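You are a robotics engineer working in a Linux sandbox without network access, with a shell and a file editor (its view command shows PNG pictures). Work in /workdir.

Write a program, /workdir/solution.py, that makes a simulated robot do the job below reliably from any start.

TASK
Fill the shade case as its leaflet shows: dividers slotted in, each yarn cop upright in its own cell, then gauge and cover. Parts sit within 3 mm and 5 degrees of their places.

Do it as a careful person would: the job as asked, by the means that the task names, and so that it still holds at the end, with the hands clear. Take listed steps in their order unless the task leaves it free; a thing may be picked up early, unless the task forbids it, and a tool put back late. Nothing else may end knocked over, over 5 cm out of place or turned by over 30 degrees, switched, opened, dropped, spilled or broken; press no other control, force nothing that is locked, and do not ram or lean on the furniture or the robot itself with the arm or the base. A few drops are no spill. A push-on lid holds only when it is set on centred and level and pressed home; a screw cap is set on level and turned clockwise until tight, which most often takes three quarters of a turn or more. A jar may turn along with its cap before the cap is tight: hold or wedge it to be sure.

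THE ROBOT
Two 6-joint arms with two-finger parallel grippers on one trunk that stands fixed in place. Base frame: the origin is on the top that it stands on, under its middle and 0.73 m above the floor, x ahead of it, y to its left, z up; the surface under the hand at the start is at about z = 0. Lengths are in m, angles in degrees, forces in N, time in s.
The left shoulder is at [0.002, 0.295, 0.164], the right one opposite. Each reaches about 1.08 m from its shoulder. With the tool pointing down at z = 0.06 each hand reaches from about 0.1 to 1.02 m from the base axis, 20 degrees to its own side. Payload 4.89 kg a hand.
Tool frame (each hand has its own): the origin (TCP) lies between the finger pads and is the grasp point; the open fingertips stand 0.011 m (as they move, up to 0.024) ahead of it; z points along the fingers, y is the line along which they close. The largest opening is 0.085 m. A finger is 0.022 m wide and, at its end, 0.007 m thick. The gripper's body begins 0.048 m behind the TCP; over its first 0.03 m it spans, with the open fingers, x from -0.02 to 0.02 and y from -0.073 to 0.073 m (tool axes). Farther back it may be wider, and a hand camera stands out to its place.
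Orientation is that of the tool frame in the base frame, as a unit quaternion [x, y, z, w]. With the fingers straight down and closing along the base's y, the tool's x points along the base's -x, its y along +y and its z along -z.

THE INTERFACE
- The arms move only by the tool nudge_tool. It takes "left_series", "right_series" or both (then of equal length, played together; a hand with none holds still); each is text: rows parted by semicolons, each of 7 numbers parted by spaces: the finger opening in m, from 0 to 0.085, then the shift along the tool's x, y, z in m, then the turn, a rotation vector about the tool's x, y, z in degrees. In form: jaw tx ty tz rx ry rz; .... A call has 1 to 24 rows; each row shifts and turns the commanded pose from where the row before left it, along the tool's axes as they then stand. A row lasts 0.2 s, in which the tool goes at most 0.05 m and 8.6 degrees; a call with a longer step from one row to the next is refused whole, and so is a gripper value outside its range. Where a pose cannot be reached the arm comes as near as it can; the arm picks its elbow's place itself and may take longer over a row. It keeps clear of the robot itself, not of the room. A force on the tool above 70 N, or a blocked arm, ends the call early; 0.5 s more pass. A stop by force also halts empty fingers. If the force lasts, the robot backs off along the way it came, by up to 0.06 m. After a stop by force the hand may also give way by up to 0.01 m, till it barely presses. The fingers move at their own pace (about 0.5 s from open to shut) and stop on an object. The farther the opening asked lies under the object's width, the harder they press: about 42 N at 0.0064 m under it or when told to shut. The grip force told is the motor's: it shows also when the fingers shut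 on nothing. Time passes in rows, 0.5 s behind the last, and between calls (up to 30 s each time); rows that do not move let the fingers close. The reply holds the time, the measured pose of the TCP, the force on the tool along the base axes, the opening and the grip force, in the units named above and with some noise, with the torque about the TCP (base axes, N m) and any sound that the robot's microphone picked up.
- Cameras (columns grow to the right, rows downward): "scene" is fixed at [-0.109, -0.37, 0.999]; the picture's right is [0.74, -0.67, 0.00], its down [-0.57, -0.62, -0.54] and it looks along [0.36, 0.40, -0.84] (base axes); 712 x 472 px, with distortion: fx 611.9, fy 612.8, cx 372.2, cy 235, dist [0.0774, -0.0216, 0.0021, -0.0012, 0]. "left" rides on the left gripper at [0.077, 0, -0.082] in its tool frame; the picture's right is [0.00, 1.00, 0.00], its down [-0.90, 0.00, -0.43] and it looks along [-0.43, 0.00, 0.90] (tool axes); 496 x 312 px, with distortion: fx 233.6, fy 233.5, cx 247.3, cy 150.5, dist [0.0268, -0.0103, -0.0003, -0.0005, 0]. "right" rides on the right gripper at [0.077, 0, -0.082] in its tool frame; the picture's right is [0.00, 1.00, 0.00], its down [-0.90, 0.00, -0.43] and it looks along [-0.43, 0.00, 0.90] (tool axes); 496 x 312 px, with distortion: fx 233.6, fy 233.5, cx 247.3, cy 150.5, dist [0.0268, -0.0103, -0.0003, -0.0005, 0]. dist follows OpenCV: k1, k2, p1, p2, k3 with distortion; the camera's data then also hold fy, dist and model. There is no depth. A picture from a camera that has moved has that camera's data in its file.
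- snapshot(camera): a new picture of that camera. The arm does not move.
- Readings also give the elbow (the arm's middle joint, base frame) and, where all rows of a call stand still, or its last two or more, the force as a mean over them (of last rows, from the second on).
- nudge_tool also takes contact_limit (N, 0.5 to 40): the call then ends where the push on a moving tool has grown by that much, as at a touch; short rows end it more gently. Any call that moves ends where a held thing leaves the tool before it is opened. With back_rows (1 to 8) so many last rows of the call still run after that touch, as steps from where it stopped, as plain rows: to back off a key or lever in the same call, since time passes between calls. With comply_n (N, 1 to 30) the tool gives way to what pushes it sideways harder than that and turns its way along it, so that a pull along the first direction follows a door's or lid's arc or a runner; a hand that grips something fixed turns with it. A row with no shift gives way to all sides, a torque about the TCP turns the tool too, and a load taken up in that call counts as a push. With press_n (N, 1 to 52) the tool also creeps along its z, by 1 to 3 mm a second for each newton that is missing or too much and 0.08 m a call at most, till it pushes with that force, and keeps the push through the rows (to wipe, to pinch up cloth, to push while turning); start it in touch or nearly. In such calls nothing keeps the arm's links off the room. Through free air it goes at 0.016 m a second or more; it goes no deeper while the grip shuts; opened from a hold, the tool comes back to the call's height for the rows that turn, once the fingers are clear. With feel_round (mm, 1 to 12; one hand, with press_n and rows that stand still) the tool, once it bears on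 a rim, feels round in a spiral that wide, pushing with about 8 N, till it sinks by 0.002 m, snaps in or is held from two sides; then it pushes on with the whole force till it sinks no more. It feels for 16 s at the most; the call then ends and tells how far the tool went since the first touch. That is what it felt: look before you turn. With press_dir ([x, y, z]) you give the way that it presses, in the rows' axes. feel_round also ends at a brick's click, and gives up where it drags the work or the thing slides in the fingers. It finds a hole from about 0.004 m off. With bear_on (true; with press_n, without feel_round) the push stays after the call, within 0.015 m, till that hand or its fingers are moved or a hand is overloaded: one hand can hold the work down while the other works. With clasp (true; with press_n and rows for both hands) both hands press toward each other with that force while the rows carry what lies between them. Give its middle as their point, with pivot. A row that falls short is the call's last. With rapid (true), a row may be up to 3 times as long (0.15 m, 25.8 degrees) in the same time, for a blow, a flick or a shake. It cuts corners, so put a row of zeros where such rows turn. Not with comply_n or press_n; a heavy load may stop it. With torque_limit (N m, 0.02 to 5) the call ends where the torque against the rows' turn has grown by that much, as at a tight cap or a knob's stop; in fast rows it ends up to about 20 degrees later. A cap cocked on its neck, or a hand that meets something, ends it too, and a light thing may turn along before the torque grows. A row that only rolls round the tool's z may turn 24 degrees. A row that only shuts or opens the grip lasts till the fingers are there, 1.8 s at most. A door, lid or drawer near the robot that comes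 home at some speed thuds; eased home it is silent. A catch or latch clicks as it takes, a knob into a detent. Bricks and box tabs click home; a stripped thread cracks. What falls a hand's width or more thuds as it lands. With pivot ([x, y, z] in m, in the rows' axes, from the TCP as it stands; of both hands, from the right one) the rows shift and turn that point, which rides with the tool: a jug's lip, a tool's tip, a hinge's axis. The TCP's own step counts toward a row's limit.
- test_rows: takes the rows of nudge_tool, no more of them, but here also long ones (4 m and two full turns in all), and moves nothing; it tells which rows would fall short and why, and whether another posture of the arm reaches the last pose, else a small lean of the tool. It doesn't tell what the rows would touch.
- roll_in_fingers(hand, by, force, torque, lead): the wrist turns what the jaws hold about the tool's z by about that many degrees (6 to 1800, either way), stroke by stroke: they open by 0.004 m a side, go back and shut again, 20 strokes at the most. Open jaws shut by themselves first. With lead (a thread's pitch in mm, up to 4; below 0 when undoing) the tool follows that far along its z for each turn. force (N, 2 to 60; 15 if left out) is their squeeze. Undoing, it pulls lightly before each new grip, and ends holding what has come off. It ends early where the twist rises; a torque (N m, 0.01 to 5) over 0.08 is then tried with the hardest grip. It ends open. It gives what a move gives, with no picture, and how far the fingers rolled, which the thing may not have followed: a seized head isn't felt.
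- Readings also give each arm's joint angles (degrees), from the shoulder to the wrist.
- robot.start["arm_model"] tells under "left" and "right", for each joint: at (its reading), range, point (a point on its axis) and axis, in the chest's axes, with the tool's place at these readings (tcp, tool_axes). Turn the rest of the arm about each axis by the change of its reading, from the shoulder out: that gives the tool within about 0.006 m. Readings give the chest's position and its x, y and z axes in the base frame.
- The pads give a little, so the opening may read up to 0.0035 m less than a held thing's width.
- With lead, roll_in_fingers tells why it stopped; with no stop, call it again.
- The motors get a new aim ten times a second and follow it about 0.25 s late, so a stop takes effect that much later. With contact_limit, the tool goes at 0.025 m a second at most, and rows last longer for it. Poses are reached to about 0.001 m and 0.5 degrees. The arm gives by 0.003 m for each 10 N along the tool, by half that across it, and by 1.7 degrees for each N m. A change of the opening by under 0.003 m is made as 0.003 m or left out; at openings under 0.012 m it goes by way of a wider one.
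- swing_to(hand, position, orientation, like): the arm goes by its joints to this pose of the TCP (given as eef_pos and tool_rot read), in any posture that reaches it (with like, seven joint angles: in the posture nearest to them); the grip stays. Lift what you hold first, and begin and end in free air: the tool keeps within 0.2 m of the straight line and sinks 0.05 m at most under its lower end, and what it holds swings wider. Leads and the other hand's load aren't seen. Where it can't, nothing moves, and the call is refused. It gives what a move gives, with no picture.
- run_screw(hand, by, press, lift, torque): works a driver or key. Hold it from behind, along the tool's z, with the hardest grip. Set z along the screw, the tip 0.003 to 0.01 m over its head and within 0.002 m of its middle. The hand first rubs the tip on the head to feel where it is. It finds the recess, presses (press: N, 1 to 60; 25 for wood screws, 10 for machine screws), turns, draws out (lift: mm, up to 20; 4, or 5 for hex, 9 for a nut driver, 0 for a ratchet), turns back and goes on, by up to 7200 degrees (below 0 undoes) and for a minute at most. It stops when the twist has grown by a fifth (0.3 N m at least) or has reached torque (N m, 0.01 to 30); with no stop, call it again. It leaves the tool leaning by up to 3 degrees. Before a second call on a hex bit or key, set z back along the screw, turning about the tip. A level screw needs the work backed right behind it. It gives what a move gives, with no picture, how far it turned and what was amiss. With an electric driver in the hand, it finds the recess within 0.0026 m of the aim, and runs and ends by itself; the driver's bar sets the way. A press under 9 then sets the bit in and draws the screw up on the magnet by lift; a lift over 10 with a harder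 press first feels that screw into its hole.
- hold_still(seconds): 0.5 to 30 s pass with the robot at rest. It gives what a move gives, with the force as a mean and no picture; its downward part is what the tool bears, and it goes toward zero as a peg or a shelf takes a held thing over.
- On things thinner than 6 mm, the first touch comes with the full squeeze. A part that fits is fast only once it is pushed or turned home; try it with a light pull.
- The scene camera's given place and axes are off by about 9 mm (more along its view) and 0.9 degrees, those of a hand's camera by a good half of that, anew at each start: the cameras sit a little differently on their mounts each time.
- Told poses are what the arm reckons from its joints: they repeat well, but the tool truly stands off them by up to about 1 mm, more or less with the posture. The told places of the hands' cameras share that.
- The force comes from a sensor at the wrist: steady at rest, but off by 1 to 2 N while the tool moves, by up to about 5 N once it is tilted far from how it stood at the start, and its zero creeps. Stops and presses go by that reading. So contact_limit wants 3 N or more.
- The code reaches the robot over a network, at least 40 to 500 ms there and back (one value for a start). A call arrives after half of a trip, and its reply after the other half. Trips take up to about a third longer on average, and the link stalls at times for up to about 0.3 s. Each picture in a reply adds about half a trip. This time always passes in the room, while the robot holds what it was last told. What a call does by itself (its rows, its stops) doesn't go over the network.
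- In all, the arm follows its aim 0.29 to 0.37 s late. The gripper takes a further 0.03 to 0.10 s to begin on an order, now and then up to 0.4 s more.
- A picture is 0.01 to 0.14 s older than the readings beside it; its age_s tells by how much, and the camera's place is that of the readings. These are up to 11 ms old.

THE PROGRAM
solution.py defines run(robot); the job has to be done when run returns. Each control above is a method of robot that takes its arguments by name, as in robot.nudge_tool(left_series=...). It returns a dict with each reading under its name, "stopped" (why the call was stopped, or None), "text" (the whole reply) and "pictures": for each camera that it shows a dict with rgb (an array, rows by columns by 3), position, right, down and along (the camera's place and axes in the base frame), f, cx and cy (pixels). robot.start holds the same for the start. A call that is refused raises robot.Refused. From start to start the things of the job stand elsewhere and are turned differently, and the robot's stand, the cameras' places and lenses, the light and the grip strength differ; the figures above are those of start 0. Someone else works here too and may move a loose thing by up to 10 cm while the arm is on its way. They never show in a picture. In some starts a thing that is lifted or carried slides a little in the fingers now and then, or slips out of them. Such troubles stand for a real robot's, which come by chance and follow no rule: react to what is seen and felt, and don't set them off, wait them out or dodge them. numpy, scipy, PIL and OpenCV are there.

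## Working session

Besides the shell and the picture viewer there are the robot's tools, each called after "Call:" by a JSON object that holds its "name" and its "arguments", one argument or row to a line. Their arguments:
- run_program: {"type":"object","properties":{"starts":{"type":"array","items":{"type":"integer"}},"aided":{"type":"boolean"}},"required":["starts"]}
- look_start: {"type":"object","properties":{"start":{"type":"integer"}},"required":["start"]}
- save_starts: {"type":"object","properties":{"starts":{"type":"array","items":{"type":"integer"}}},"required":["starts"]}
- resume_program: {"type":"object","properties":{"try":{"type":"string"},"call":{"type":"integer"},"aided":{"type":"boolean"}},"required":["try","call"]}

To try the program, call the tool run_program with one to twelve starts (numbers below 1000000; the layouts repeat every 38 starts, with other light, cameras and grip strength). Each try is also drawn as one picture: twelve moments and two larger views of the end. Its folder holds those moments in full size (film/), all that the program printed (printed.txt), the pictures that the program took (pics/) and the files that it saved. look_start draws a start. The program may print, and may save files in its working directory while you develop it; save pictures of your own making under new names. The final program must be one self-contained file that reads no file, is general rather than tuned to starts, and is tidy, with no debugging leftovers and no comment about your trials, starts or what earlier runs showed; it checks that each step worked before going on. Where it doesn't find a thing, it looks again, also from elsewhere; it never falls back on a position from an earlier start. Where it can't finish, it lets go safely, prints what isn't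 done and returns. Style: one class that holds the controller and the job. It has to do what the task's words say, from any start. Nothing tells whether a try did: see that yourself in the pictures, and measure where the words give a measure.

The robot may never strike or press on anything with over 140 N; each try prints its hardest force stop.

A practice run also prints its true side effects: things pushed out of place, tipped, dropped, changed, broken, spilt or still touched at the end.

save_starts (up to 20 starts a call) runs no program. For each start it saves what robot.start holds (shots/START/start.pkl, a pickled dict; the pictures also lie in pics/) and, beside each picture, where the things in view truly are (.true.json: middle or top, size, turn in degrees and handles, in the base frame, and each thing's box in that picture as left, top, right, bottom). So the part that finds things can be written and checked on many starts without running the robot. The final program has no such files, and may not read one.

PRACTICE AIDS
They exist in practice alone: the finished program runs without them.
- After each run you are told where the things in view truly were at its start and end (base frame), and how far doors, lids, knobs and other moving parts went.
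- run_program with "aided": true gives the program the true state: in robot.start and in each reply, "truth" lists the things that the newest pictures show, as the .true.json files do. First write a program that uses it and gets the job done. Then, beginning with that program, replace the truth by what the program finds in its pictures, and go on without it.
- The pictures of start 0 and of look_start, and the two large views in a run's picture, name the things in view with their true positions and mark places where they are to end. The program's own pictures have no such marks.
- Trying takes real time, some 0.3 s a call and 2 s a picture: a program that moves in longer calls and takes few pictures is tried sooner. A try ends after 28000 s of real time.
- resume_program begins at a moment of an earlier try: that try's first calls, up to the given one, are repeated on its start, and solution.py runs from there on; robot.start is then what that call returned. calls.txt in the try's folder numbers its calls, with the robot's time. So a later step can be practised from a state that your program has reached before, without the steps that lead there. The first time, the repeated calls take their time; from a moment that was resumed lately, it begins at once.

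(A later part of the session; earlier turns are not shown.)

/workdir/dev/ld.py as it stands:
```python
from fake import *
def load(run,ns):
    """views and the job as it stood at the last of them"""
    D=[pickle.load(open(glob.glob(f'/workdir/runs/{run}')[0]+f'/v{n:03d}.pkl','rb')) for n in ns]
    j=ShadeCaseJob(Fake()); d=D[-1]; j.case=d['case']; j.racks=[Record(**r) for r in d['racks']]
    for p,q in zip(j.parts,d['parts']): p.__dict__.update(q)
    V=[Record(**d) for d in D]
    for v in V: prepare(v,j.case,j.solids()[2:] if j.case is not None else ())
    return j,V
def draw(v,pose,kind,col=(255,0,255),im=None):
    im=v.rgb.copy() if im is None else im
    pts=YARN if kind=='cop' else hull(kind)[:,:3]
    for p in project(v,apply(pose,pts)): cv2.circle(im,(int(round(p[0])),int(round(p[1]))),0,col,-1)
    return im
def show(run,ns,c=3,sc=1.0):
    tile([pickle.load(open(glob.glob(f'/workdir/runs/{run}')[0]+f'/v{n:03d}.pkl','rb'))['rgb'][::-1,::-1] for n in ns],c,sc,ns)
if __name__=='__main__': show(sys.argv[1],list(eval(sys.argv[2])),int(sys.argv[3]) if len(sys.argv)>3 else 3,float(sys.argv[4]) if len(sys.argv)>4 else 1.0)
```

Call:
{"name": "run_program", "arguments": {
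  "starts": [112,113,114,115,116,117,118,119,120,121,122,123],
  "aided": true
}}

```text
start 112: the program ran to its end; ended at 1722 s after 879 calls; force stops 0; side effects: none; picture: runs/034_start112/film.png
truly, at the start (base frame, m): long divider middle [0.225, 0.32, 0.026], turned -90.0 degrees; long divider middle [0.275, 0.32, 0.026], turned -90.0 degrees; short divider middle [0.42, -0.12, 0.026], turned 0.0 degrees; short divider middle [0.42, -0.16, 0.026], turned 0.0 degrees; short divider middle [0.42, -0.2, 0.026], turned 0.0 degrees; pink yarn cop middle [0.315, 0.194, 0.044], turned 76.0 degrees; orange yarn cop middle [0.139, 0.079, 0.018], turned -91.0 degrees; yellow yarn cop middle [0.515, 0.039, 0.044], turned -117.0 degrees; green yarn cop middle [0.204, -0.118, 0.044], turned -3.0 degrees; teal yarn cop middle [0.543, -0.239, 0.044], turned 91.0 degrees; blue yarn cop middle [0.259, -0.11, 0.044], turned -172.0 degrees; purple yarn cop middle [0.502, -0.354, 0.044], turned -167.0 degrees; white yarn cop middle [0.364, -0.242, 0.044], turned -12.0 degrees; grey yarn cop middle [0.187, 0.004, 0.044], turned 173.0 degrees; black yarn cop middle [0.393, -0.446, 0.018], turned -2.0 degrees; brass wraps gauge middle [0.33, 0.34, 0.032], turned -90.0 degrees
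truly, at the end (base frame, m): long divider middle [0.329, 0.041, 0.032], turned -90.0 degrees; long divider middle [0.38, 0.04, 0.032], turned -90.0 degrees; short divider middle [0.354, 0.041, 0.032], turned 0.0 degrees; short divider middle [0.354, 0.09, 0.032], turned 0.0 degrees; short divider middle [0.354, -0.01, 0.032], turned 0.0 degrees; red yarn cop middle [0.405, 0.116, 0.052], turned -120.0 degrees; pink yarn cop middle [0.405, 0.065, 0.052], turned 56.0 degrees; orange yarn cop middle [0.405, 0.015, 0.052], turned -149.0 degrees; yellow yarn cop middle [0.404, -0.035, 0.052], turned -115.0 degrees; green yarn cop middle [0.355, 0.114, 0.052], turned -119.0 degrees; teal yarn cop middle [0.355, 0.066, 0.052], turned 174.0 degrees; blue yarn cop middle [0.356, 0.015, 0.052], turned -169.0 degrees; purple yarn cop middle [0.354, -0.035, 0.052], turned -158.0 degrees; white yarn cop middle [0.305, 0.114, 0.052], turned 2.0 degrees; grey yarn cop middle [0.305, 0.066, 0.052], turned 147.0 degrees; brown yarn cop middle [0.304, 0.016, 0.052], turned 86.0 degrees
The case is filled and covered.

start 113: the program ran to its end; ended at 1754 s after 928 calls; force stops 0; side effects: none; picture: runs/034_start113/film.png
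truly, at the start (base frame, m): long divider middle [0.225, 0.32, 0.026], turned -90.0 degrees; long divider middle [0.275, 0.32, 0.026], turned -90.0 degrees; short divider middle [0.42, -0.12, 0.026], turned 0.0 degrees; short divider middle [0.42, -0.16, 0.026], turned 0.0 degrees; short divider middle [0.42, -0.2, 0.026], turned 0.0 degrees; red yarn cop middle [0.214, -0.328, 0.044], turned -16.0 degrees; pink yarn cop middle [0.196, -0.016, 0.044], turned 66.0 degrees; orange yarn cop middle [0.29, -0.292, 0.044], turned 32.0 degrees; yellow yarn cop middle [0.44, -0.237, 0.044], turned 178.0 degrees; green yarn cop middle [0.212, -0.271, 0.044], turned 11.0 degrees; teal yarn cop middle [0.509, 0.004, 0.044], turned -89.0 degrees; blue yarn cop middle [0.127, -0.174, 0.018], turned 93.0 degrees; white yarn cop middle [0.49, -0.293, 0.044], turned -152.0 degrees; grey yarn cop middle [0.239, -0.142, 0.044], turned 173.0 degrees; brown yarn cop middle [0.319, -0.372, 0.044], turned 120.0 degrees; black yarn cop middle [0.196, -0.082, 0.044], turned 109.0 degrees
truly, at the end (base frame, m): long divider middle [0.33, 0.04, 0.032], turned -90.0 degrees; long divider middle [0.38, 0.04, 0.032], turned -90.0 degrees; short divider middle [0.356, -0.01, 0.032], turned 0.0 degrees; short divider middle [0.355, 0.041, 0.032], turned 0.0 degrees; short divider middle [0.355, 0.09, 0.032], turned 0.0 degrees; red yarn cop middle [0.406, 0.115, 0.052], turned 153.0 degrees; pink yarn cop middle [0.405, 0.065, 0.052], turned 37.0 degrees; orange yarn cop middle [0.404, 0.015, 0.052], turned 33.0 degrees; yellow yarn cop middle [0.406, -0.035, 0.052], turned -150.0 degrees; green yarn cop middle [0.355, 0.115, 0.052], turned 156.0 degrees; teal yarn cop middle [0.354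, 0.066, 0.052], turned -62.0 degrees; blue yarn cop middle [0.355, 0.015, 0.052], turned -16.0 degrees; purple yarn cop middle [0.355, -0.033, 0.052], turned 71.0 degrees; white yarn cop middle [0.306, 0.116, 0.052], turned -140.0 degrees; grey yarn cop middle [0.305, 0.066, 0.052], turned -132.0 degrees; brown yarn cop middle [0.305, 0.016, 0.052], turned 179.0 degrees
The case is filled and covered.

start 114: the program ran to its end; ended at 1343 s after 707 calls; force stops 0; side effects: none; picture: runs/034_start114/film.png
truly, at the start (base frame, m): long divider middle [0.225, 0.37, 0.026], turned -90.0 degrees; long divider middle [0.275, 0.37, 0.026], turned -90.0 degrees; short divider middle [0.42, -0.07, 0.026], turned 0.0 degrees; short divider middle [0.42, -0.11, 0.026], turned 0.0 degrees; short divider middle [0.42, -0.15, 0.026], turned 0.0 degrees; red yarn cop middle [0.402, -0.405, 0.018], turned -1.0 degrees; pink yarn cop middle [0.202, -0.013, 0.044], turned 88.0 degrees; orange yarn cop middle [0.491, -0.263, 0.044], turned -149.0 degrees; yellow yarn cop middle [0.434, -0.221, 0.044], turned -90.0 degrees; green yarn cop middle [0.28, -0.339, 0.044], turned 48.0 degrees; teal yarn cop middle [0.375, -0.276, 0.044], turned -100.0 degrees; blue yarn cop middle [0.296, -0.084, 0.044], turned 159.0 degrees; purple yarn cop middle [0.229, -0.272, 0.044], turned 177.0 degrees; white yarn cop middle [0.524, 0.003, 0.044], turned 31.0 degrees; grey yarn cop middle [0.298, -0.157, 0.044], turned -118.0 degrees; brown yarn cop middle [0.498, -0.203, 0.044], turned -12.0 degrees
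truly, at the end (base frame, m): long divider middle [0.329, 0.089, 0.032], turned -90.0 degrees; long divider middle [0.379, 0.089, 0.032], turned -90.0 degrees; short divider middle [0.354, 0.089, 0.032], turned 0.0 degrees; short divider middle [0.354, 0.039, 0.032], turned 0.0 degrees; short divider middle [0.354, 0.139, 0.032], turned 0.0 degrees; red yarn cop middle [0.404, 0.164, 0.052], turned -168.0 degrees; pink yarn cop middle [0.404, 0.114, 0.052], turned 88.0 degrees; orange yarn cop middle [0.404, 0.065, 0.052], turned -127.0 degrees; yellow yarn cop middle [0.404, 0.014, 0.052], turned -91.0 degrees; green yarn cop middle [0.354, 0.164, 0.052], turned 72.0 degrees; teal yarn cop middle [0.353, 0.114, 0.052], turned -40.0 degrees; blue yarn cop middle [0.353, 0.064, 0.052], turned 162.0 degrees; purple yarn cop middle [0.353, 0.014, 0.052], turned -174.0 degrees; white yarn cop middle [0.305, 0.164, 0.052], turned 34.0 degrees; grey yarn cop middle [0.304, 0.114, 0.052], turned -107.0 degrees; brown yarn cop middle [0.304, 0.065, 0.052], turned 40.0 degrees
The case is filled and covered.

start 115: the program ran to its end; ended at 1517 s after 740 calls; force stops 0; side effects: none; picture: runs/034_start115/film.png
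truly, at the start (base frame, m): long divider middle [0.225, 0.32, 0.026], turned -90.0 degrees; long divider middle [0.275, 0.32, 0.026], turned -90.0 degrees; short divider middle [0.42, -0.12, 0.026], turned 0.0 degrees; short divider middle [0.42, -0.16, 0.026], turned 0.0 degrees; short divider middle [0.42, -0.2, 0.026], turned 0.0 degrees; red yarn cop middle [0.208, -0.449, 0.018], turned 176.0 degrees; pink yarn cop middle [0.194, -0.108, 0.044], turned 149.0 degrees; orange yarn cop middle [0.286, -0.258, 0.044], turned 82.0 degrees; yellow yarn cop middle [0.434, -0.271, 0.044], turned -90.0 degrees; green yarn cop middle [0.122, -0.18, 0.018], turned -94.0 degrees; teal yarn cop middle [0.321, -0.442, 0.018], turned -180.0 degrees; blue yarn cop middle [0.257, -0.338, 0.044], turned 41.0 degrees; purple yarn cop middle [0.391, -0.453, 0.018], turned 2.0 degrees; white yarn cop middle [0.504, -0.273, 0.044], turned -14.0 degrees; grey yarn cop middle [0.382, -0.272, 0.044], turned -78.0 degrees; brown yarn cop middle [0.264, -0.177, 0.044], turned 16.0 degrees
truly, at the end (base frame, m): long divider middle [0.33, 0.04, 0.032], turned -90.0 degrees; long divider middle [0.38, 0.039, 0.032], turned -90.0 degrees; short divider middle [0.354, 0.039, 0.032], turned 0.0 degrees; short divider middle [0.354, -0.011, 0.032], turned 0.0 degrees; short divider middle [0.354, 0.09, 0.032], turned 0.0 degrees; red yarn cop middle [0.404, 0.115, 0.052], turned -11.0 degrees; pink yarn cop middle [0.405, 0.064, 0.052], turned -109.0 degrees; orange yarn cop middle [0.404, 0.014, 0.052], turned 129.0 degrees; yellow yarn cop middle [0.405, -0.036, 0.052], turned -42.0 degrees; green yarn cop middle [0.355, 0.115, 0.052], turned -177.0 degrees; teal yarn cop middle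 [0.356, 0.064, 0.052], turned 12.0 degrees; blue yarn cop middle [0.354, 0.015, 0.052], turned -161.0 degrees; purple yarn cop middle [0.355, -0.035, 0.052], turned 123.0 degrees; white yarn cop middle [0.304, 0.115, 0.052], turned 53.0 degrees; grey yarn cop middle [0.305, 0.065, 0.052], turned -30.0 degrees; brown yarn cop middle [0.305, 0.013, 0.052], turned 28.0 degrees
The case is filled and covered.

start 116: the program ran to its end; ended at 1418 s after 683 calls; force stops 0; side effects: none; picture: runs/034_start116/film.png
truly, at the start (base frame, m): long divider middle [0.225, 0.32, 0.026], turned -90.0 degrees; long divider middle [0.275, 0.32, 0.026], turned -90.0 degrees; short divider middle [0.42, -0.12, 0.026], turned 0.0 degrees; short divider middle [0.42, -0.16, 0.026], turned 0.0 degrees; short divider middle [0.42, -0.2, 0.026], turned 0.0 degrees; red yarn cop middle [0.493, -0.072, 0.044], turned 53.0 degrees; pink yarn cop middle [0.415, -0.253, 0.044], turned -74.0 degrees; yellow yarn cop middle [0.443, -0.446, 0.018], turned -3.0 degrees; green yarn cop middle [0.274, -0.258, 0.044], turned -61.0 degrees; teal yarn cop middle [0.505, -0.366, 0.044], turned -175.0 degrees; blue yarn cop middle [0.354, -0.277, 0.044], turned 109.0 degrees; purple yarn cop middle [0.124, -0.018, 0.018], turned 91.0 degrees; white yarn cop middle [0.227, -0.125, 0.044], turned 161.0 degrees; brown yarn cop middle [0.492, -0.26, 0.044], turned -23.0 degrees; black yarn cop middle [0.191, -0.25, 0.044], turned -45.0 degrees; brass wraps gauge middle [0.33, 0.34, 0.032], turned -90.0 degrees
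truly, at the end (base frame, m): long divider middle [0.329, 0.04, 0.032], turned -90.0 degrees; long divider middle [0.38, 0.04, 0.032], turned -90.0 degrees; short divider middle [0.354, 0.089, 0.032], turned 0.0 degrees; short divider middle [0.354, 0.04, 0.032], turned 0.0 degrees; short divider middle [0.355, -0.01, 0.032], turned 0.0 degrees; red yarn cop middle [0.404, 0.113, 0.052], turned 53.0 degrees; pink yarn cop middle [0.405, 0.064, 0.052], turned -32.0 degrees; orange yarn cop middle [0.405, 0.016, 0.052], turned 50.0 degrees; yellow yarn cop middle [0.405, -0.036, 0.052], turned 93.0 degrees; green yarn cop middle [0.355, 0.114, 0.052], turned -8.0 degrees; teal yarn cop middle [0.354, 0.064, 0.052], turned 172.0 degrees; blue yarn cop middle [0.355, 0.014, 0.052], turned 155.0 degrees; purple yarn cop middle [0.356, -0.036, 0.052], turned -63.0 degrees; white yarn cop middle [0.304, 0.115, 0.052], turned -180.0 degrees; grey yarn cop middle [0.305, 0.063, 0.052], turned 97.0 degrees; brown yarn cop middle [0.305, 0.014, 0.052], turned 29.0 degrees
The case is filled and covered.

start 117: the program ran to its end; ended at 1705 s after 756 calls; force stops 0; side effects: none; picture: runs/034_start117/film.png
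truly, at the start (base frame, m): long divider middle [0.225, 0.32, 0.026], turned -90.0 degrees; long divider middle [0.275, 0.32, 0.026], turned -90.0 degrees; short divider middle [0.42, -0.12, 0.026], turned 0.0 degrees; short divider middle [0.42, -0.16, 0.026], turned 0.0 degrees; short divider middle [0.42, -0.2, 0.026], turned 0.0 degrees; red yarn cop middle [0.459, -0.45, 0.018], turned -1.0 degrees; pink yarn cop middle [0.135, -0.006, 0.018], turned -91.0 degrees; orange yarn cop middle [0.53, -0.16, 0.044], turned -176.0 degrees; yellow yarn cop middle [0.317, -0.442, 0.018], turned -2.0 degrees; green yarn cop middle [0.537, -0.272, 0.044], turned 175.0 degrees; teal yarn cop middle [0.328, -0.275, 0.044], turned -113.0 degrees; blue yarn cop middle [0.187, -0.128, 0.044], turned 0.0 degrees; purple yarn cop middle [0.129, -0.243, 0.018], turned 90.0 degrees; white yarn cop middle [0.467, -0.284, 0.044], turned 176.0 degrees; grey yarn cop middle [0.294, -0.192, 0.044], turned 26.0 degrees; brown yarn cop middle [0.238, -0.28, 0.044], turned -133.0 degrees
truly, at the end (base frame, m): long divider middle [0.33, 0.04, 0.032], turned -90.0 degrees; long divider middle [0.38, 0.04, 0.032], turned -90.0 degrees; short divider middle [0.354, -0.01, 0.032], turned 0.0 degrees; short divider middle [0.354, 0.09, 0.032], turned 0.0 degrees; short divider middle [0.354, 0.04, 0.032], turned 0.0 degrees; red yarn cop middle [0.405, 0.114, 0.052], turned -48.0 degrees; pink yarn cop middle [0.404, 0.065, 0.052], turned -66.0 degrees; orange yarn cop middle [0.406, 0.015, 0.052], turned 171.0 degrees; yellow yarn cop middle [0.406, -0.035, 0.052], turned -179.0 degrees; green yarn cop middle [0.355, 0.114, 0.052], turned -152.0 degrees; teal yarn cop middle [0.355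, 0.063, 0.052], turned -14.0 degrees; blue yarn cop middle [0.355, 0.014, 0.052], turned -117.0 degrees; purple yarn cop middle [0.356, -0.034, 0.052], turned -41.0 degrees; white yarn cop middle [0.305, 0.115, 0.052], turned -132.0 degrees; grey yarn cop middle [0.305, 0.066, 0.052], turned 81.0 degrees; brown yarn cop middle [0.304, 0.014, 0.052], turned -36.0 degrees
The case is filled and covered.

start 118: the program ran to its end; ended at 1553 s after 713 calls; force stops 0; side effects: none; picture: runs/034_start118/film.png
truly, at the start (base frame, m): long divider middle [0.176, 0.27, 0.026], turned -90.0 degrees; long divider middle [0.226, 0.27, 0.026], turned -90.0 degrees; short divider middle [0.371, -0.17, 0.026], turned 0.0 degrees; short divider middle [0.371, -0.21, 0.026], turned 0.0 degrees; short divider middle [0.371, -0.25, 0.026], turned 0.0 degrees; red yarn cop middle [0.075, -0.178, 0.018], turned 88.0 degrees; pink yarn cop middle [0.265, -0.503, 0.018], turned -178.0 degrees; orange yarn cop middle [0.463, -0.423, 0.044], turned -115.0 degrees; yellow yarn cop middle [0.477, -0.299, 0.044], turned -1.0 degrees; green yarn cop middle [0.188, -0.276, 0.044], turned 81.0 degrees; teal yarn cop middle [0.482, -0.065, 0.044], turned 169.0 degrees; blue yarn cop middle [0.319, -0.317, 0.044], turned 44.0 degrees; purple yarn cop middle [0.143, -0.094, 0.044], turned -47.0 degrees; white yarn cop middle [0.202, -0.19, 0.044], turned 27.0 degrees; grey yarn cop middle [0.15, -0.028, 0.044], turned 162.0 degrees; brown yarn cop middle [0.339, -0.492, 0.018], turned 179.0 degrees
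truly, at the end (base frame, m): long divider middle [0.28, -0.011, 0.032], turned -90.0 degrees; long divider middle [0.33, -0.011, 0.032], turned -90.0 degrees; short divider middle [0.305, 0.039, 0.032], turned 0.0 degrees; short divider middle [0.305, -0.011, 0.032], turned 0.0 degrees; short divider middle [0.305, -0.061, 0.032], turned 0.0 degrees; red yarn cop middle [0.356, 0.065, 0.052], turned -41.0 degrees; pink yarn cop middle [0.355, 0.014, 0.052], turned 13.0 degrees; orange yarn cop middle [0.355, -0.035, 0.052], turned -73.0 degrees; yellow yarn cop middle [0.357, -0.084, 0.052], turned 59.0 degrees; green yarn cop middle [0.305, 0.065, 0.052], turned -156.0 degrees; teal yarn cop middle [0.305, 0.014, 0.052], turned -157.0 degrees; blue yarn cop middle [0.306, -0.036, 0.052], turned 93.0 degrees; purple yarn cop middle [0.305, -0.086, 0.052], turned -40.0 degrees; white yarn cop middle [0.256, 0.064, 0.052], turned 49.0 degrees; grey yarn cop middle [0.256, 0.015, 0.052], turned 154.0 degrees; brown yarn cop middle [0.255, -0.036, 0.052], turned 19.0 degrees
The case is filled and covered.

start 119: the program ran to its end; ended at 1705 s after 862 calls; force stops 0; side effects: none; picture: runs/034_start119/film.png
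truly, at the start (base frame, m): long divider middle [0.176, 0.27, 0.026], turned -90.0 degrees; long divider middle [0.226, 0.27, 0.026], turned -90.0 degrees; short divider middle [0.371, -0.17, 0.026], turned 0.0 degrees; short divider middle [0.371, -0.21, 0.026], turned 0.0 degrees; short divider middle [0.371, -0.25, 0.026], turned 0.0 degrees; red yarn cop middle [0.422, -0.495, 0.018], turned -2.0 degrees; pink yarn cop middle [0.142, 0.032, 0.044], turned 47.0 degrees; orange yarn cop middle [0.249, -0.253, 0.044], turned -90.0 degrees; yellow yarn cop middle [0.464, -0.101, 0.044], turned 157.0 degrees; green yarn cop middle [0.075, -0.195, 0.018], turned 93.0 degrees; blue yarn cop middle [0.168, -0.032, 0.044], turned 177.0 degrees; purple yarn cop middle [0.479, -0.287, 0.044], turned 104.0 degrees; white yarn cop middle [0.376, -0.408, 0.044], turned -104.0 degrees; grey yarn cop middle [0.193, -0.207, 0.044], turned -52.0 degrees; brown yarn cop middle [0.163, -0.126, 0.044], turned 89.0 degrees; black yarn cop middle [0.155, -0.291, 0.044], turned 96.0 degrees
truly, at the end (base frame, m): long divider middle [0.281, -0.01, 0.032], turned -90.0 degrees; long divider middle [0.331, -0.01, 0.032], turned -90.0 degrees; short divider middle [0.305, -0.059, 0.032], turned 0.0 degrees; short divider middle [0.305, -0.01, 0.032], turned 0.0 degrees; short divider middle [0.305, 0.04, 0.032], turned 0.0 degrees; red yarn cop middle [0.356, 0.066, 0.052], turned -109.0 degrees; pink yarn cop middle [0.356, 0.015, 0.052], turned 20.0 degrees; orange yarn cop middle [0.356, -0.035, 0.052], turned -48.0 degrees; yellow yarn cop middle [0.357, -0.085, 0.052], turned 173.0 degrees; green yarn cop middle [0.306, 0.066, 0.052], turned -87.0 degrees; teal yarn cop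 middle [0.305, 0.015, 0.052], turned -122.0 degrees; blue yarn cop middle [0.306, -0.034, 0.052], turned 167.0 degrees; purple yarn cop middle [0.305, -0.085, 0.052], turned 107.0 degrees; white yarn cop middle [0.257, 0.065, 0.052], turned -59.0 degrees; grey yarn cop middle [0.256, 0.015, 0.052], turned -43.0 degrees; brown yarn cop middle [0.256, -0.035, 0.052], turned 104.0 degrees
Stopped: the gauge could not be brought to its place.
Not done: gauge, cover.

start 120: the program ran to its end; ended at 1545 s after 786 calls; force stops 0; side effects: none; picture: runs/034_start120/film.png
truly, at the start (base frame, m): long divider middle [0.225, 0.32, 0.026], turned -90.0 degrees; long divider middle [0.275, 0.32, 0.026], turned -90.0 degrees; short divider middle [0.42, -0.12, 0.026], turned 0.0 degrees; short divider middle [0.42, -0.16, 0.026], turned 0.0 degrees; short divider middle [0.42, -0.2, 0.026], turned 0.0 degrees; red yarn cop middle [0.407, -0.388, 0.044], turned -89.0 degrees; pink yarn cop middle [0.243, -0.188, 0.044], turned 62.0 degrees; orange yarn cop middle [0.132, 0.043, 0.018], turned 88.0 degrees; yellow yarn cop middle [0.534, -0.026, 0.044], turned -176.0 degrees; green yarn cop middle [0.164, -0.371, 0.038], turned 99.0 degrees; teal yarn cop middle [0.527, -0.152, 0.044], turned -4.0 degrees; blue yarn cop middle [0.2, -0.05, 0.044], turned -40.0 degrees; purple yarn cop middle [0.523, -0.288, 0.044], turned -154.0 degrees; white yarn cop middle [0.204, -0.126, 0.044], turned 147.0 degrees; grey yarn cop middle [0.411, -0.236, 0.044], turned 170.0 degrees; brown yarn cop middle [0.525, -0.352, 0.044], turned 105.0 degrees
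truly, at the end (base frame, m): long divider middle [0.331, 0.039, 0.032], turned -90.0 degrees; long divider middle [0.381, 0.04, 0.032], turned -90.0 degrees; short divider middle [0.355, 0.09, 0.032], turned 0.0 degrees; short divider middle [0.355, 0.04, 0.032], turned 0.0 degrees; short divider middle [0.356, -0.01, 0.032], turned 0.0 degrees; red yarn cop middle [0.407, 0.115, 0.052], turned -12.0 degrees; pink yarn cop middle [0.405, 0.064, 0.052], turned 52.0 degrees; orange yarn cop middle [0.405, 0.015, 0.052], turned 34.0 degrees; yellow yarn cop middle [0.405, -0.035, 0.052], turned 167.0 degrees; green yarn cop middle [0.356, 0.115, 0.052], turned -63.0 degrees; teal yarn cop middle [0.356, 0.065, 0.052], turned -12.0 degrees; blue yarn cop middle [0.355, 0.016, 0.052], turned -52.0 degrees; purple yarn cop middle [0.356, -0.035, 0.052], turned -110.0 degrees; white yarn cop middle [0.305, 0.115, 0.052], turned 151.0 degrees; grey yarn cop middle [0.306, 0.064, 0.052], turned -169.0 degrees; brown yarn cop middle [0.305, 0.015, 0.052], turned -142.0 degrees
The case is filled and covered.

start 121: the program ran to its end; ended at 1403 s after 736 calls; force stops 0; side effects: none; picture: runs/034_start121/film.png
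truly, at the start (base frame, m): long divider middle [0.225, 0.32, 0.026], turned -90.0 degrees; long divider middle [0.275, 0.32, 0.026], turned -90.0 degrees; short divider middle [0.42, -0.12, 0.026], turned 0.0 degrees; short divider middle [0.42, -0.16, 0.026], turned 0.0 degrees; short divider middle [0.42, -0.2, 0.026], turned 0.0 degrees; red yarn cop middle [0.283, -0.307, 0.044], turned 36.0 degrees; pink yarn cop middle [0.125, -0.07, 0.018], turned 86.0 degrees; orange yarn cop middle [0.297, -0.155, 0.044], turned -50.0 degrees; yellow yarn cop middle [0.129, -0.201, 0.018], turned 87.0 degrees; green yarn cop middle [0.426, -0.361, 0.044], turned -84.0 degrees; teal yarn cop middle [0.305, -0.389, 0.044], turned 12.0 degrees; blue yarn cop middle [0.554, -0.219, 0.044], turned -95.0 degrees; purple yarn cop middle [0.207, -0.345, 0.044], turned 142.0 degrees; white yarn cop middle [0.547, -0.284, 0.044], turned 36.0 degrees; grey yarn cop middle [0.5, -0.006, 0.044], turned 147.0 degrees; brown yarn cop middle [0.374, -0.307, 0.044], turned 85.0 degrees
truly, at the end (base frame, m): long divider middle [0.329, 0.039, 0.032], turned -90.0 degrees; long divider middle [0.379, 0.039, 0.032], turned -90.0 degrees; short divider middle [0.354, 0.039, 0.032], turned 0.0 degrees; short divider middle [0.354, -0.01, 0.032], turned 0.0 degrees; short divider middle [0.354, 0.09, 0.032], turned 0.0 degrees; red yarn cop middle [0.405, 0.115, 0.052], turned 74.0 degrees; pink yarn cop middle [0.405, 0.064, 0.052], turned -27.0 degrees; orange yarn cop middle [0.405, 0.015, 0.052], turned -60.0 degrees; yellow yarn cop middle [0.405, -0.036, 0.052], turned -125.0 degrees; green yarn cop middle [0.354, 0.115, 0.052], turned 27.0 degrees; teal yarn cop middle [0.356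, 0.065, 0.052], turned 165.0 degrees; blue yarn cop middle [0.355, 0.014, 0.052], turned -58.0 degrees; purple yarn cop middle [0.354, -0.036, 0.052], turned -49.0 degrees; white yarn cop middle [0.304, 0.115, 0.052], turned 152.0 degrees; grey yarn cop middle [0.304, 0.066, 0.052], turned -169.0 degrees; brown yarn cop middle [0.304, 0.015, 0.052], turned 175.0 degrees
The case is filled and covered.

start 122: the program ran to its end; ended at 1807 s after 747 calls; force stops 0; side effects: none; picture: runs/034_start122/film.png
truly, at the start (base frame, m): long divider middle [0.225, 0.37, 0.026], turned -90.0 degrees; long divider middle [0.275, 0.37, 0.026], turned -90.0 degrees; short divider middle [0.42, -0.07, 0.026], turned 0.0 degrees; short divider middle [0.42, -0.11, 0.026], turned 0.0 degrees; short divider middle [0.42, -0.15, 0.026], turned 0.0 degrees; red yarn cop middle [0.296, -0.242, 0.044], turned 140.0 degrees; pink yarn cop middle [0.187, -0.06, 0.044], turned -147.0 degrees; orange yarn cop middle [0.132, 0.086, 0.018], turned -89.0 degrees; yellow yarn cop middle [0.273, -0.398, 0.018], turned -1.0 degrees; green yarn cop middle [0.361, -0.277, 0.044], turned 144.0 degrees; teal yarn cop middle [0.5, -0.312, 0.044], turned 113.0 degrees; blue yarn cop middle [0.495, -0.194, 0.044], turned 58.0 degrees; purple yarn cop middle [0.355, -0.396, 0.018], turned 2.0 degrees; white yarn cop middle [0.434, -0.289, 0.044], turned -90.0 degrees; grey yarn cop middle [0.255, -0.062, 0.044], turned -173.0 degrees; brown yarn cop middle [0.42, -0.2, 0.044], turned 17.0 degrees
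truly, at the end (base frame, m): long divider middle [0.329, 0.091, 0.032], turned -90.0 degrees; long divider middle [0.379, 0.091, 0.032], turned -90.0 degrees; short divider middle [0.354, 0.091, 0.032], turned 0.0 degrees; short divider middle [0.354, 0.04, 0.032], turned 0.0 degrees; short divider middle [0.354, 0.14, 0.032], turned 0.0 degrees; red yarn cop middle [0.404, 0.165, 0.052], turned 160.0 degrees; pink yarn cop middle [0.404, 0.115, 0.052], turned -25.0 degrees; orange yarn cop middle [0.405, 0.065, 0.052], turned 161.0 degrees; yellow yarn cop middle [0.404, 0.015, 0.052], turned -166.0 degrees; green yarn cop middle [0.355, 0.164, 0.052], turned -138.0 degrees; teal yarn cop middle [0.354, 0.116, 0.052], turned 125.0 degrees; blue yarn cop middle [0.354, 0.064, 0.052], turned 36.0 degrees; purple yarn cop middle [0.354, 0.014, 0.052], turned 138.0 degrees; white yarn cop middle [0.305, 0.165, 0.052], turned -15.0 degrees; grey yarn cop middle [0.305, 0.115, 0.052], turned -174.0 degrees; brown yarn cop middle [0.304, 0.064, 0.052], turned 55.0 degrees
The case is filled and covered.

start 123: the program ran to its end; ended at 1504 s after 722 calls; force stops 0; side effects: none; picture: runs/034_start123/film.png
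truly, at the start (base frame, m): long divider middle [0.225, 0.32, 0.026], turned -90.0 degrees; long divider middle [0.275, 0.32, 0.026], turned -90.0 degrees; short divider middle [0.42, -0.12, 0.026], turned 0.0 degrees; short divider middle [0.42, -0.16, 0.026], turned 0.0 degrees; short divider middle [0.42, -0.2, 0.026], turned 0.0 degrees; red yarn cop middle [0.214, -0.199, 0.044], turned -171.0 degrees; pink yarn cop middle [0.131, 0.024, 0.018], turned 92.0 degrees; orange yarn cop middle [0.288, -0.106, 0.044], turned -2.0 degrees; yellow yarn cop middle [0.4, -0.444, 0.018], turned 1.0 degrees; green yarn cop middle [0.47, -0.276, 0.044], turned 0.0 degrees; teal yarn cop middle [0.409, -0.28, 0.044], turned 24.0 degrees; blue yarn cop middle [0.128, -0.067, 0.018], turned 94.0 degrees; purple yarn cop middle [0.525, -0.375, 0.044], turned 66.0 degrees; white yarn cop middle [0.434, -0.339, 0.044], turned -90.0 degrees; grey yarn cop middle [0.52, -0.076, 0.044], turned 28.0 degrees; brown yarn cop middle [0.337, -0.35, 0.044], turned -78.0 degrees
truly, at the end (base frame, m): long divider middle [0.379, 0.04, 0.032], turned -90.0 degrees; long divider middle [0.329, 0.041, 0.032], turned -90.0 degrees; short divider middle [0.354, -0.009, 0.032], turned 0.0 degrees; short divider middle [0.354, 0.041, 0.032], turned 0.0 degrees; short divider middle [0.354, 0.091, 0.032], turned 0.0 degrees; red yarn cop middle [0.404, 0.116, 0.052], turned 128.0 degrees; pink yarn cop middle [0.404, 0.067, 0.052], turned 3.0 degrees; orange yarn cop middle [0.404, 0.014, 0.052], turned -18.0 degrees; yellow yarn cop middle [0.405, -0.035, 0.052], turned 165.0 degrees; green yarn cop middle [0.355, 0.117, 0.052], turned 56.0 degrees; teal yarn cop middle [0.354, 0.065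, 0.052], turned 81.0 degrees; blue yarn cop middle [0.355, 0.015, 0.052], turned -132.0 degrees; purple yarn cop middle [0.353, -0.035, 0.052], turned 124.0 degrees; white yarn cop middle [0.305, 0.116, 0.052], turned -7.0 degrees; grey yarn cop middle [0.307, 0.065, 0.052], turned 74.0 degrees; brown yarn cop middle [0.304, 0.015, 0.052], turned -55.0 degrees
May stand a little off the middle of its cell: grey cop.
The case is filled and covered.
```

```bash
cd /workdir/dev; python dg.py '034_*' | grep -v 'grip v.* True' | cut -c1-170
```

```text
== 034_start112
[99 front long div: STOP 108 stopped in row 6 (right hand): the held thing left the tool; the commanded pose is now the measured one
[99 front long div: SHORT straight<pick<advance<run stopped in row 6 (right hand): the held thing left the tool; left [0.3 0.2 0.2] q [67. 36. 73. 108. 90. -23.] F [-0.2,
[108 227s] LOST front long divider w0.0 at [224.4 319. 120.3]
[99 front long div: pick None None
[130 275s] FALLEN v25-33 front long divider ['m0.44', 'm0.53', 'c0.26'] [225.8 318.8 25.9] err[0.8 -0.2 -0.1] tilt0/2 cpu10
[519 brown cop: confirm v66  False sh1.00/48 moved [-1. 1. 0.] err[-1.1 -0.2 0. ] tilt90/90
[519 brown cop: pick None None
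[530 985s] identify v67-68 cpu0 missing: [] brown cop [123. -293.7 18. ] z0.00
[530 brown cop: confirm v69  False sh0.96/49 moved [-0.9 1. 0. ] err[-0.9 0.3 0. ] tilt90/90
[530 brown cop: pick None None
[541 1017s] identify v70-71 cpu0 missing: [] brown cop [123.1 -293.6 18. ] z0.00
[541 brown cop: confirm v72  False sh0.98/49 moved [-1.1 0.5 0. ] err[-1. -0.1 0. ] tilt90/90
[541 brown cop: pick None None
[552 1049s] identify v73-74 cpu0 missing: [] brown cop [123. -293.5 18. ] z0.00
[552 brown cop: SHORT straight<pick<advance<run left [-10.4 0.1 -15.6] q [63. 44. 77. 104. 59. -120.] F [-0.5, 0.0, 1.9]
[552 brown cop: pick None None
[566 1088s] identify v76-77 cpu0 missing: [] brown cop [123. -293.7 18. ] z0.00
[566 brown cop: SHORT straight<pick<advance<run left [-0.6 -2.8 -9.4] q [72. 35. 97. 144. 81. -106.] F [-0.9, 0.4, 1.3]
[566 brown cop: pick None None
[581 1127s] identify v79-80 cpu0 missing: [] brown cop [123.1 -293.7 18. ] z0.00
[581 brown cop: grip v82 False sh0.16/32 [4.3 -0.2 5.3] 0.8 err[1.4 -1.2 -2. ] tilt101/88
   (x1)
[642 black cop: STOP 652 stopped in row 12 (right hand): the held thing left the tool; the commanded pose is now the measured one
[642 black cop: SOUND 652 heard: thud
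[642 black cop: SHORT travel<go<carry<put stopped in row 12 (right hand): the held thing left the tool left [4.7 213.8 -335.6] q [16. -23. 85. 59. 99. -6.] F [0.0, -0.8, 
[652 1271s] LOST black cop w28.4 at [278.6 -263.5 474.5]
[658 1281s] identify v89-91 cpu0 missing: [] black cop [362.5 -260.5 27. ] z0.00
[689 1342s] MEASURE v98 pinches0 yel0.9,-1.7 tea-0.3,-1.9 bro2.3,0.8
[739 1432s] MEASURE v103 pinches5 
[739 gauge: STOP 749 stopped in row 6 (right hand): the held thing left the tool; the commanded pose is now the measured one
[739 gauge: SHORT straight<pick<advance<run stopped in row 6 (right hand): the held thing left the tool; left [0.1 0. 0.7] q [61. 46. 52. 98. 90. -30.] F [0.0, -0.1, 0.3]
[749 1452s] LOST gauge w0.0 at [330.3 340.4 127.5]
[739 gauge: pick None None
[771 1500s] FALLEN v105-113 gauge ['m0.66', 'm0.79', 'c0.01'] [349. 342.3 19.8] err[0. 0.3 -0.2] tilt111/110 cpu7
[782 1526s] MEASURE v118 pinches0 
[782 gauge: LEVEL [0. -0. 1.]
[804 1581s] HANDOVER left right
[846 1648s] MEASURE v126 pinches0 
AUDIT [] [-0. -0. 0.4] -0.09 black cop unseen gauge unseen cover unseen
[879 1722s] END []
== 034_start113
[97 front long div: slot False calls 49 [-0.5 -0.5 10.1]
[97 front long div: LEVEL [0. -0. 10.3]
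[319 right short di: STOP 329 stopped in row 6 (right hand): the held thing left the tool; the commanded pose is now the measured one
[319 right short di: SOUND 329 heard: thud
[319 right short di: SHORT travel<go<carry<put stopped in row 6 (right hand): the held thing left the tool; left [-34.1 48.9 -13.8] q [32. 4. 115. 119. 90. 32.] F [0.3, -
[329 603s] LOST right short divider w0.0 at [389.3 -59.1 133.8]
[347 636s] FALLEN v35-43 right short divider ['m0.57', 'm0.58', 'c0.55'] [419.8 -135.4 16.7] err[-0.2 0.6 -1.3] tilt121/114 cpu10
[347 right short di: SHORT set_jaw<pick<advance<run left [-0.4 6.4 -13.6] q [44. 43. 71. 94. 85. 44.] F [-3.2, -9.9, 29.9]
[360 666s] LOST right short divider w4.1 at [417.5 -135.6 16.7]
[347 right short di: pick None None
[382 713s] FALLEN v45-53 right short divider ['m0.64', 'm0.74', 'c0.18'] [419.6 -136.1 23.3] err[-1.4 -0.1 -0.7] tilt180/180 cpu9
[382 right short di: LEVEL [0. -0. 3.8]
[403 771s] HANDOVER right left
[570 purple cop: SHORT straight<pick<advance<run left [0. -4.2 -10.6] q [68. 55. 60. 134. 81. -24.] F [0.8, 0.5, 0.2]
[570 purple cop: pick None None
[583 1106s] identify v72-74 cpu0 missing: [] purple cop [221. -450.7 18. ] z0.00
[706 1336s] MEASURE v91 pinches0 ora-1.8,-0.2
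[760 1426s] MEASURE v99 pinches0 
[760 cover: down False [0.6 0.1 14.1]
   (x6)
[760 cover: down False [0.3 1.1 14. ]
   (x6)
[760 cover: down False [-0.9 0. 14.5]
[872 1633s] MEASURE v108 pinches0 
[872 cover: confirm v109  False sh0.41/138 moved [5.9 -0.5 -0. ]
[872 cover: pick None None
[894 1678s] FALLEN v110-118 cover ['m0.68', 'm0.57'] [435. 337.7 61.8] cpu7
AUDIT [] [0.3 -0.2 -0.5] -0.11 gauge unseen cover unseen
[928 1754s] END []
== 034_start114
[589 1106s] MEASURE v68 pinches0 red1.2,1.4 pur-0.6,1.9
[622 1170s] MEASURE v73 pinches3 
   (x1)
AUDIT [] [-0.3 -0.1 0.2] 0.08 black cop unseen gauge unseen cover unseen
[707 1343s] END []
== 034_start115
[484 purple cop: STOP 493 stopped in row 6 (right hand): the held thing left the tool; the commanded pose is now the measured one
[484 purple cop: SHORT straight<pick<advance<run stopped in row 6 (right hand): the held thing left the tool; left [0. -0.4 23.9] q [-16. -14. 143. 135. 109. 71.] F [0.0,
[493 1010s] LOST purple cop w28.8 at [391.5 -452.9 98.8]
[484 purple cop: pick None None
[501 1027s] identify v55-57 cpu0 missing: [] purple cop [391.2 -455.5 18. ] z0.00
[624 1273s] MEASURE v74 pinches0 
   (x1)
[674 cover: down False [-0.1 0.1 34.2]
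   (x5)
AUDIT [] [-0.1 -0.1 0.3] 0.07 black cop unseen gauge unseen cover unseen
[740 1517s] END []
== 034_start116
[403 green cop: confirm v46  False sh0.00/70 moved [0. 0. 0.] err[30. -85.1 -0.5] tilt0/0
[403 green cop: pick None None
[411 848s] identify v47-49 cpu0 missing: [] green cop [244. -173.1 43.5] z1.00
[582 1210s] MEASURE v72 pinches0 
[636 1315s] MEASURE v81 pinches0 whi0.8,1.7
[653 1350s] MEASURE v86 pinches1 
AUDIT [] [0.3 0.1 -0.4] 0.15 black cop unseen gauge unseen cover unseen
[683 1418s] END []
== 034_start117
   (x1)
[568 black cop: SHORT straight<pick<advance<run left [0.4 -6.2 -18.6] q [69. 53. 63. 135. 82. -22.] F [-0.7, 0.8, 0.2]
[568 black cop: pick None None
[583 1303s] identify v65-67 cpu0 missing: [] black cop [220.6 -445.4 18. ] z0.00
[636 1432s] MEASURE v76 pinches0 whi1.6,-0.9
[654 1473s] MEASURE v81 pinches1 
[724 1625s] MEASURE v91 pinches0 
AUDIT [] [0. -0.1 -1.1] 0.06 black cop unseen gauge unseen cover unseen
[756 1705s] END []
== 034_start118
[318 682s] LOST red cop w27.9 at [75. -177.8 18. ]
[310 red cop: pick None None
[327 707s] identify v37-39 cpu0 missing: [] red cop [19.4 -78.2 18. ] z0.00
[616 1342s] MEASURE v74 pinches0 whi1.5,1.4
[633 1378s] MEASURE v79 pinches1 
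   (x1)
AUDIT [] [0.2 0.5 -0.4] 0.19 yellow cop [1.7 1.8 0.5] tilt0 yaw59.0 black cop unseen gauge unseen cover unseen
[713 1553s] END []
== 034_start119
[99 front long div: slot False calls 24 [-3. 6.1 35.7]
[99 front long div: LEVEL [-0. 0. -1.1]
[99 front long div: slot False calls 38 [-2.9 -7.3 33.8]
[99 front long div: LEVEL [-0. 0. -0.4]
[212 436s] FALLEN v28-36 front long divider ['m0.57', 'm0.49', 'c0.23'] [243.3 324.1 23.2] err[0.3 0.1 -0.8] tilt0/1 cpu9
[522 teal cop: SHORT travel<go<carry<put left [237.9 -238.9 -592.2] q [45. -30. 48. 51. 93. 1.] F [-0.5, 0.5, 0.8]
[661 1256s] MEASURE v79 pinches0 
[661 gauge: SHORT straight<pick<advance<run stopped in row 2 (right hand): the force on the tool changed left [0.2 -0.4 -35.4] q [62. 39. 73. 112. 90. -28.] F [0.6, -0.8,
[661 gauge: pick None None
[675 1287s] identify v81-83 cpu0 missing: [] gauge [280.9 290.3 32.2] z1.00
[675 gauge: SHORT straight<pick<advance<run stopped in row 3 (left hand): the force on the tool changed left [-0.1 0.4 -9.4] q [-0. -29. 153. 124. 90. 90.] F [-0.1, 0.3, 
[675 gauge: pick None None
[687 1311s] identify v85-87 cpu0 missing: [] gauge [281.9 289.7 31.9] z1.00
[687 gauge: SHORT straight<pick<advance<run stopped in row 3 (right hand): the force on the tool changed left [-0.5 -0.2 -7.5] q [62. 41. 75. 116. 90. -28.] F [0.3, -0.8,
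[687 gauge: pick None None
[702 1346s] identify v89-91 cpu0 missing: [] gauge [281. 289.4 32.3] z1.00
[702 gauge: SHORT straight<pick<advance<run stopped in row 3 (left hand): the force on the tool changed left [0.6 0.2 -6. ] q [-1. -29. 153. 125. 90. 89.] F [-0.7, 0.6, 1
[702 gauge: pick None None
[716 1373s] identify v93-95 cpu0 missing: [] gauge [282.2 289.9 31.9] z1.00
[716 gauge: SHORT straight<pick<advance<run stopped in row 3 (right hand): the force on the tool changed left [-0.2 -0.4 -7.3] q [62. 41. 75. 116. 90. -28.] F [0.0, -1.3,
[716 gauge: pick None None
[731 1409s] identify v97-99 cpu0 missing: [] gauge [280.9 289.8 32.3] z1.00
[731 gauge: SHORT straight<pick<advance<run stopped in row 3 (left hand): the force on the tool changed left [0.1 0. -6.6] q [-1. -29. 153. 124. 90. -91.] F [-1.8, 1.0, 2
[731 gauge: pick None None
[743 1433s] identify v101-103 cpu0 missing: [] gauge [281.8 289.7 31.8] z1.00
[743 gauge: SHORT straight<pick<advance<run stopped in row 3 (right hand): the force on the tool changed left [0.2 -0.2 -7.2] q [62. 41. 75. 116. 90. -27.] F [0.3, -1.5, 
[743 gauge: pick None None
[759 1472s] identify v105-107 cpu0 missing: [] gauge [280.7 289.6 32.3] z1.00
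[759 gauge: SHORT straight<pick<advance<run stopped in row 3 (left hand): the force on the tool changed left [-0.1 0.2 -6.6] q [-2. -29. 153. 124. 90. -92.] F [-2.0, 0.6,
[759 gauge: pick None None
[771 1497s] identify v109-111 cpu0 missing: [] gauge [281.9 289.6 31.9] z1.00
[771 gauge: SHORT straight<pick<advance<run stopped in row 3 (right hand): the force on the tool changed left [0.3 -0.2 -6.8] q [62. 41. 75. 116. 90. 152.] F [-0.1, -0.4,
[771 gauge: pick None None
[786 1535s] identify v113-115 cpu0 missing: [] gauge [280.7 289.7 32.2] z1.00
[786 gauge: SHORT straight<pick<advance<run stopped in row 3 (left hand): the force on the tool changed left [0.2 2.6 -9. ] q [15. -19. 148. 126. 104. -74.] F [-1.5, 1.3,
[786 gauge: pick None None
[799 1560s] identify v117-119 cpu0 missing: [] gauge [282. 290. 31.9] z1.00
[799 gauge: SHORT straight<pick<advance<run stopped in row 3 (right hand): the force on the tool changed left [0.1 -0.2 -7.1] q [62. 41. 75. 116. 90. -28.] F [-0.5, -0.5,
[799 gauge: pick None None
[814 1595s] identify v121-123 cpu0 missing: [] gauge [280.9 290.2 32.2] z1.00
[814 gauge: SHORT straight<pick<advance<run stopped in row 3 (left hand): the force on the tool changed left [-0. -0.4 -6.6] q [-2. -29. 153. 124. 90. -92.] F [-1.8, 0.2,
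[814 gauge: pick None None
[826 1620s] identify v125-127 cpu0 missing: [] gauge [282.1 289.3 31.9] z1.00
[826 gauge: SHORT straight<pick<advance<run stopped in row 3 (right hand): the force on the tool changed left [-0.4 -0.1 -7.4] q [62. 41. 75. 116. 90. -27.] F [-0.7, 0.6,
[826 gauge: pick None None
[840 1656s] identify v129-131 cpu0 missing: [] gauge [281. 289.8 32.3] z1.00
[840 gauge: SHORT straight<pick<advance<run stopped in row 3 (left hand): the force on the tool changed left [-0.2 0.4 -7. ] q [-0. -28. 153. 124. 90. 91.] F [-1.2, 0.3, 
[840 gauge: pick None None
[853 1682s] identify v133-135 cpu0 missing: [] gauge [282.3 289.9 31.9] z1.00
AUDIT [] [0.2 -0.5 0.5] -0.02 black cop unseen gauge unseen cover unseen
[862 1705s] END ['gauge', 'cover']
== 034_start120
[45 102s] identify v10-20 cpu18 missing: ['white cop']
   (x1)
[86 222s] identify v28-34 cpu1 missing: [] white cop [204. -126.4 43.5] z1.00
[86 back long divi: STOP 95 stopped in row 6 (right hand): the held thing left the tool; the commanded pose is now the measured one
[86 back long divi: SHORT straight<pick<advance<run stopped in row 6 (right hand): the held thing left the tool; left [-0.3 -0.3 -0.6] q [63. 38. 69. 107. 90. -27.] F [-0
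[95 245s] LOST back long divider w0.0 at [275.3 319.8 120.5]
[86 back long divi: pick None None
[117 296s] FALLEN v36-44 back long divider ['m0.40', 'm0.64', 'c0.23'] [275.2 319.3 24.8] err[0.2 0.3 -1.2] tilt0/2 cpu10
[626 1232s] MEASURE v90 pinches0 gre-1.6,-1.4 tea-1.3,1.5 gre-1.9,-0.2
[663 1304s] MEASURE v95 pinches4 ora0.8,1.8 pur-1.7,0.6 bla-1.4,1.4
[700 1374s] MEASURE v100 pinches4 
   (x1)
AUDIT [] [-0.4 -0.4 -0.4] -0.02 black cop unseen gauge unseen cover unseen
[786 1545s] END []
== 034_start121
[586 1113s] MEASURE v68 pinches0 pin1.3,2.5 blu2.0,-0.1
[634 1201s] MEASURE v73 pinches5 
[704 1332s] MEASURE v83 pinches0 tea1.8,0.2
AUDIT [] [0.1 -0.1 -0.8] 0.17 teal cop [2.1 0.6 0.5] tilt0 yaw165.0 black cop unseen gauge unseen cover unseen
[736 1403s] END []
== 034_start122
[47 back long divi: STOP 57 stopped in row 4 (right hand): the held thing left the tool; the commanded pose is now the measured one
[47 back long divi: SHORT straight<pick<advance<run stopped in row 4 (right hand): the held thing left the tool; left [-0.4 0.2 35.2] q [64. 46. 60. 106. 90. -25.] F [-0.
[57 167s] LOST back long divider w0.0 at [275.9 369.3 84.3]
[47 back long divi: pick None None
[79 229s] FALLEN v22-30 back long divider ['m0.43', 'm0.64', 'c0.26'] [276. 370.1 25.6] err[1. 0.1 -0.4] tilt0/2 cpu10
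[382 orange cop: grip v51 False sh0.25/65 [3.3 -0.5 3.8] -14.7 err[1.6 -2.6 2.5] tilt77/75
[403 yellow cop: STOP 413 stopped in row 9 (left hand): the held thing left the tool; the commanded pose is now the measured one
[403 yellow cop: SHORT travel<go<carry<put stopped in row 9 (left hand): the held thing left the tool; left [-6. 86.2 -17.6] q [61. 39. 66. 107. 86. -63.] F [-0.5, 0.9, -
[413 991s] LOST yellow cop w28.1 at [298. -302.8 140.7]
[420 1013s] identify v54-56 cpu0 missing: [] yellow cop [318.6 -365.8 18. ] z0.00
[439 yellow cop: grip v60 False sh0.30/63 [7.5 -0.2 0.4] 1.7 err[-2. -4.9 5. ] tilt8/2
[439 yellow cop: STOP 453 stopped in row 13 (left hand): the held thing left the tool; the commanded pose is now the measured one
[439 yellow cop: SOUND 453 heard: thud
[439 yellow cop: SHORT travel<go<carry<put stopped in row 13 (left hand): the held thing left the tool; left [0.4 0.4 -0.4] q [28. 18. 103. 127. 86. -32.] F [-0.3, 0.3, -
[453 1109s] LOST yellow cop w28.8 at [514.8 -0.8 123.4]
[460 1128s] identify v61-63 cpu0 missing: [] yellow cop [521.6 -11.5 27. ] z0.00
[637 1545s] MEASURE v86 pinches0 
[691 1662s] MEASURE v94 pinches0 tea0.7,-2.0
[714 1718s] MEASURE v99 pinches2 
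AUDIT [] [0.3 -0.5 -0. ] 0.08 black cop unseen gauge unseen cover unseen
[747 1806s] END []
== 034_start123
[515 1064s] LOST white cop w28.5 at [434. -339.4 43.5]
[508 white cop: pick None None
[523 1081s] identify v59-61 cpu0 missing: [] white cop [490.4 -329. 43.5] z1.00
[605 1245s] MEASURE v74 pinches0 gre-0.0,-2.1
[630 1301s] MEASURE v79 pinches2 
[687 1418s] MEASURE v87 pinches0 gre2.4,-1.1
[630 gauge: pinch grey cop 45 False
   (x1)
AUDIT [] [0.3 -0.1 -0.4] -0.08 grey cop [3. -0.9 0.5] tilt0 yaw74.0 black cop unseen gauge unseen cover unseen
[722 1504s] END []
```

```bash
cd /workdir/dev; ./pd ld.py '034_start119' '[80,81,82,83,84,88]' 3 1.2; grep -n 'cover\|identify' ../runs/034_start119/log.txt | head -8 | cut -c1-200; ./pd -c "
from ld import *
for n in (12,14,16,18,20,30,80,82,84):
    d=pickle.load(open(f'/workdir/runs/034_start119/v{n:03d}.pkl','rb'))
    print(n,[(t['name'][:10],t['centre'],t['yaw']) for t in d['truth'] if 'cover' in t['name'] or 'gauge' in t['name']], [None if p['pose'] is None else (p['pose'][:3,3]*1e3).round() for p in d['parts'][-2:]])
"
```

```text
2:[45 98s] identify v10-20 cpu17 missing: []
104:[199 406s] identify v28-30 cpu0 missing: ['front long divider']
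319:[675 1287s] identify v81-83 cpu0 missing: [] gauge [280.9 290.3  32.2] z1.00
324:[687 1311s] identify v85-87 cpu0 missing: [] gauge [281.9 289.7  31.9] z1.00
329:[702 1346s] identify v89-91 cpu0 missing: [] gauge [281.  289.4  32.3] z1.00
334:[716 1373s] identify v93-95 cpu0 missing: [] gauge [282.2 289.9  31.9] z1.00
339:[731 1409s] identify v97-99 cpu0 missing: [] gauge [280.9 289.8  32.3] z1.00
344:[743 1433s] identify v101-103 cpu0 missing: [] gauge [281.8 289.7  31.8] z1.00
12 [] [None, None]
14 [] [None, None]
16 [] [None, None]
18 [] [None, None]
20 [] [None, None]
30 [] [array([281., 290.,  32.]), array([421., 265.,  62.])]
80 [] [array([281., 290.,  32.]), array([421., 265.,  62.])]
82 [] [None, array([421., 265.,  62.])]
84 [] [array([281., 290.,  32.]), array([421., 265.,  62.])]
```

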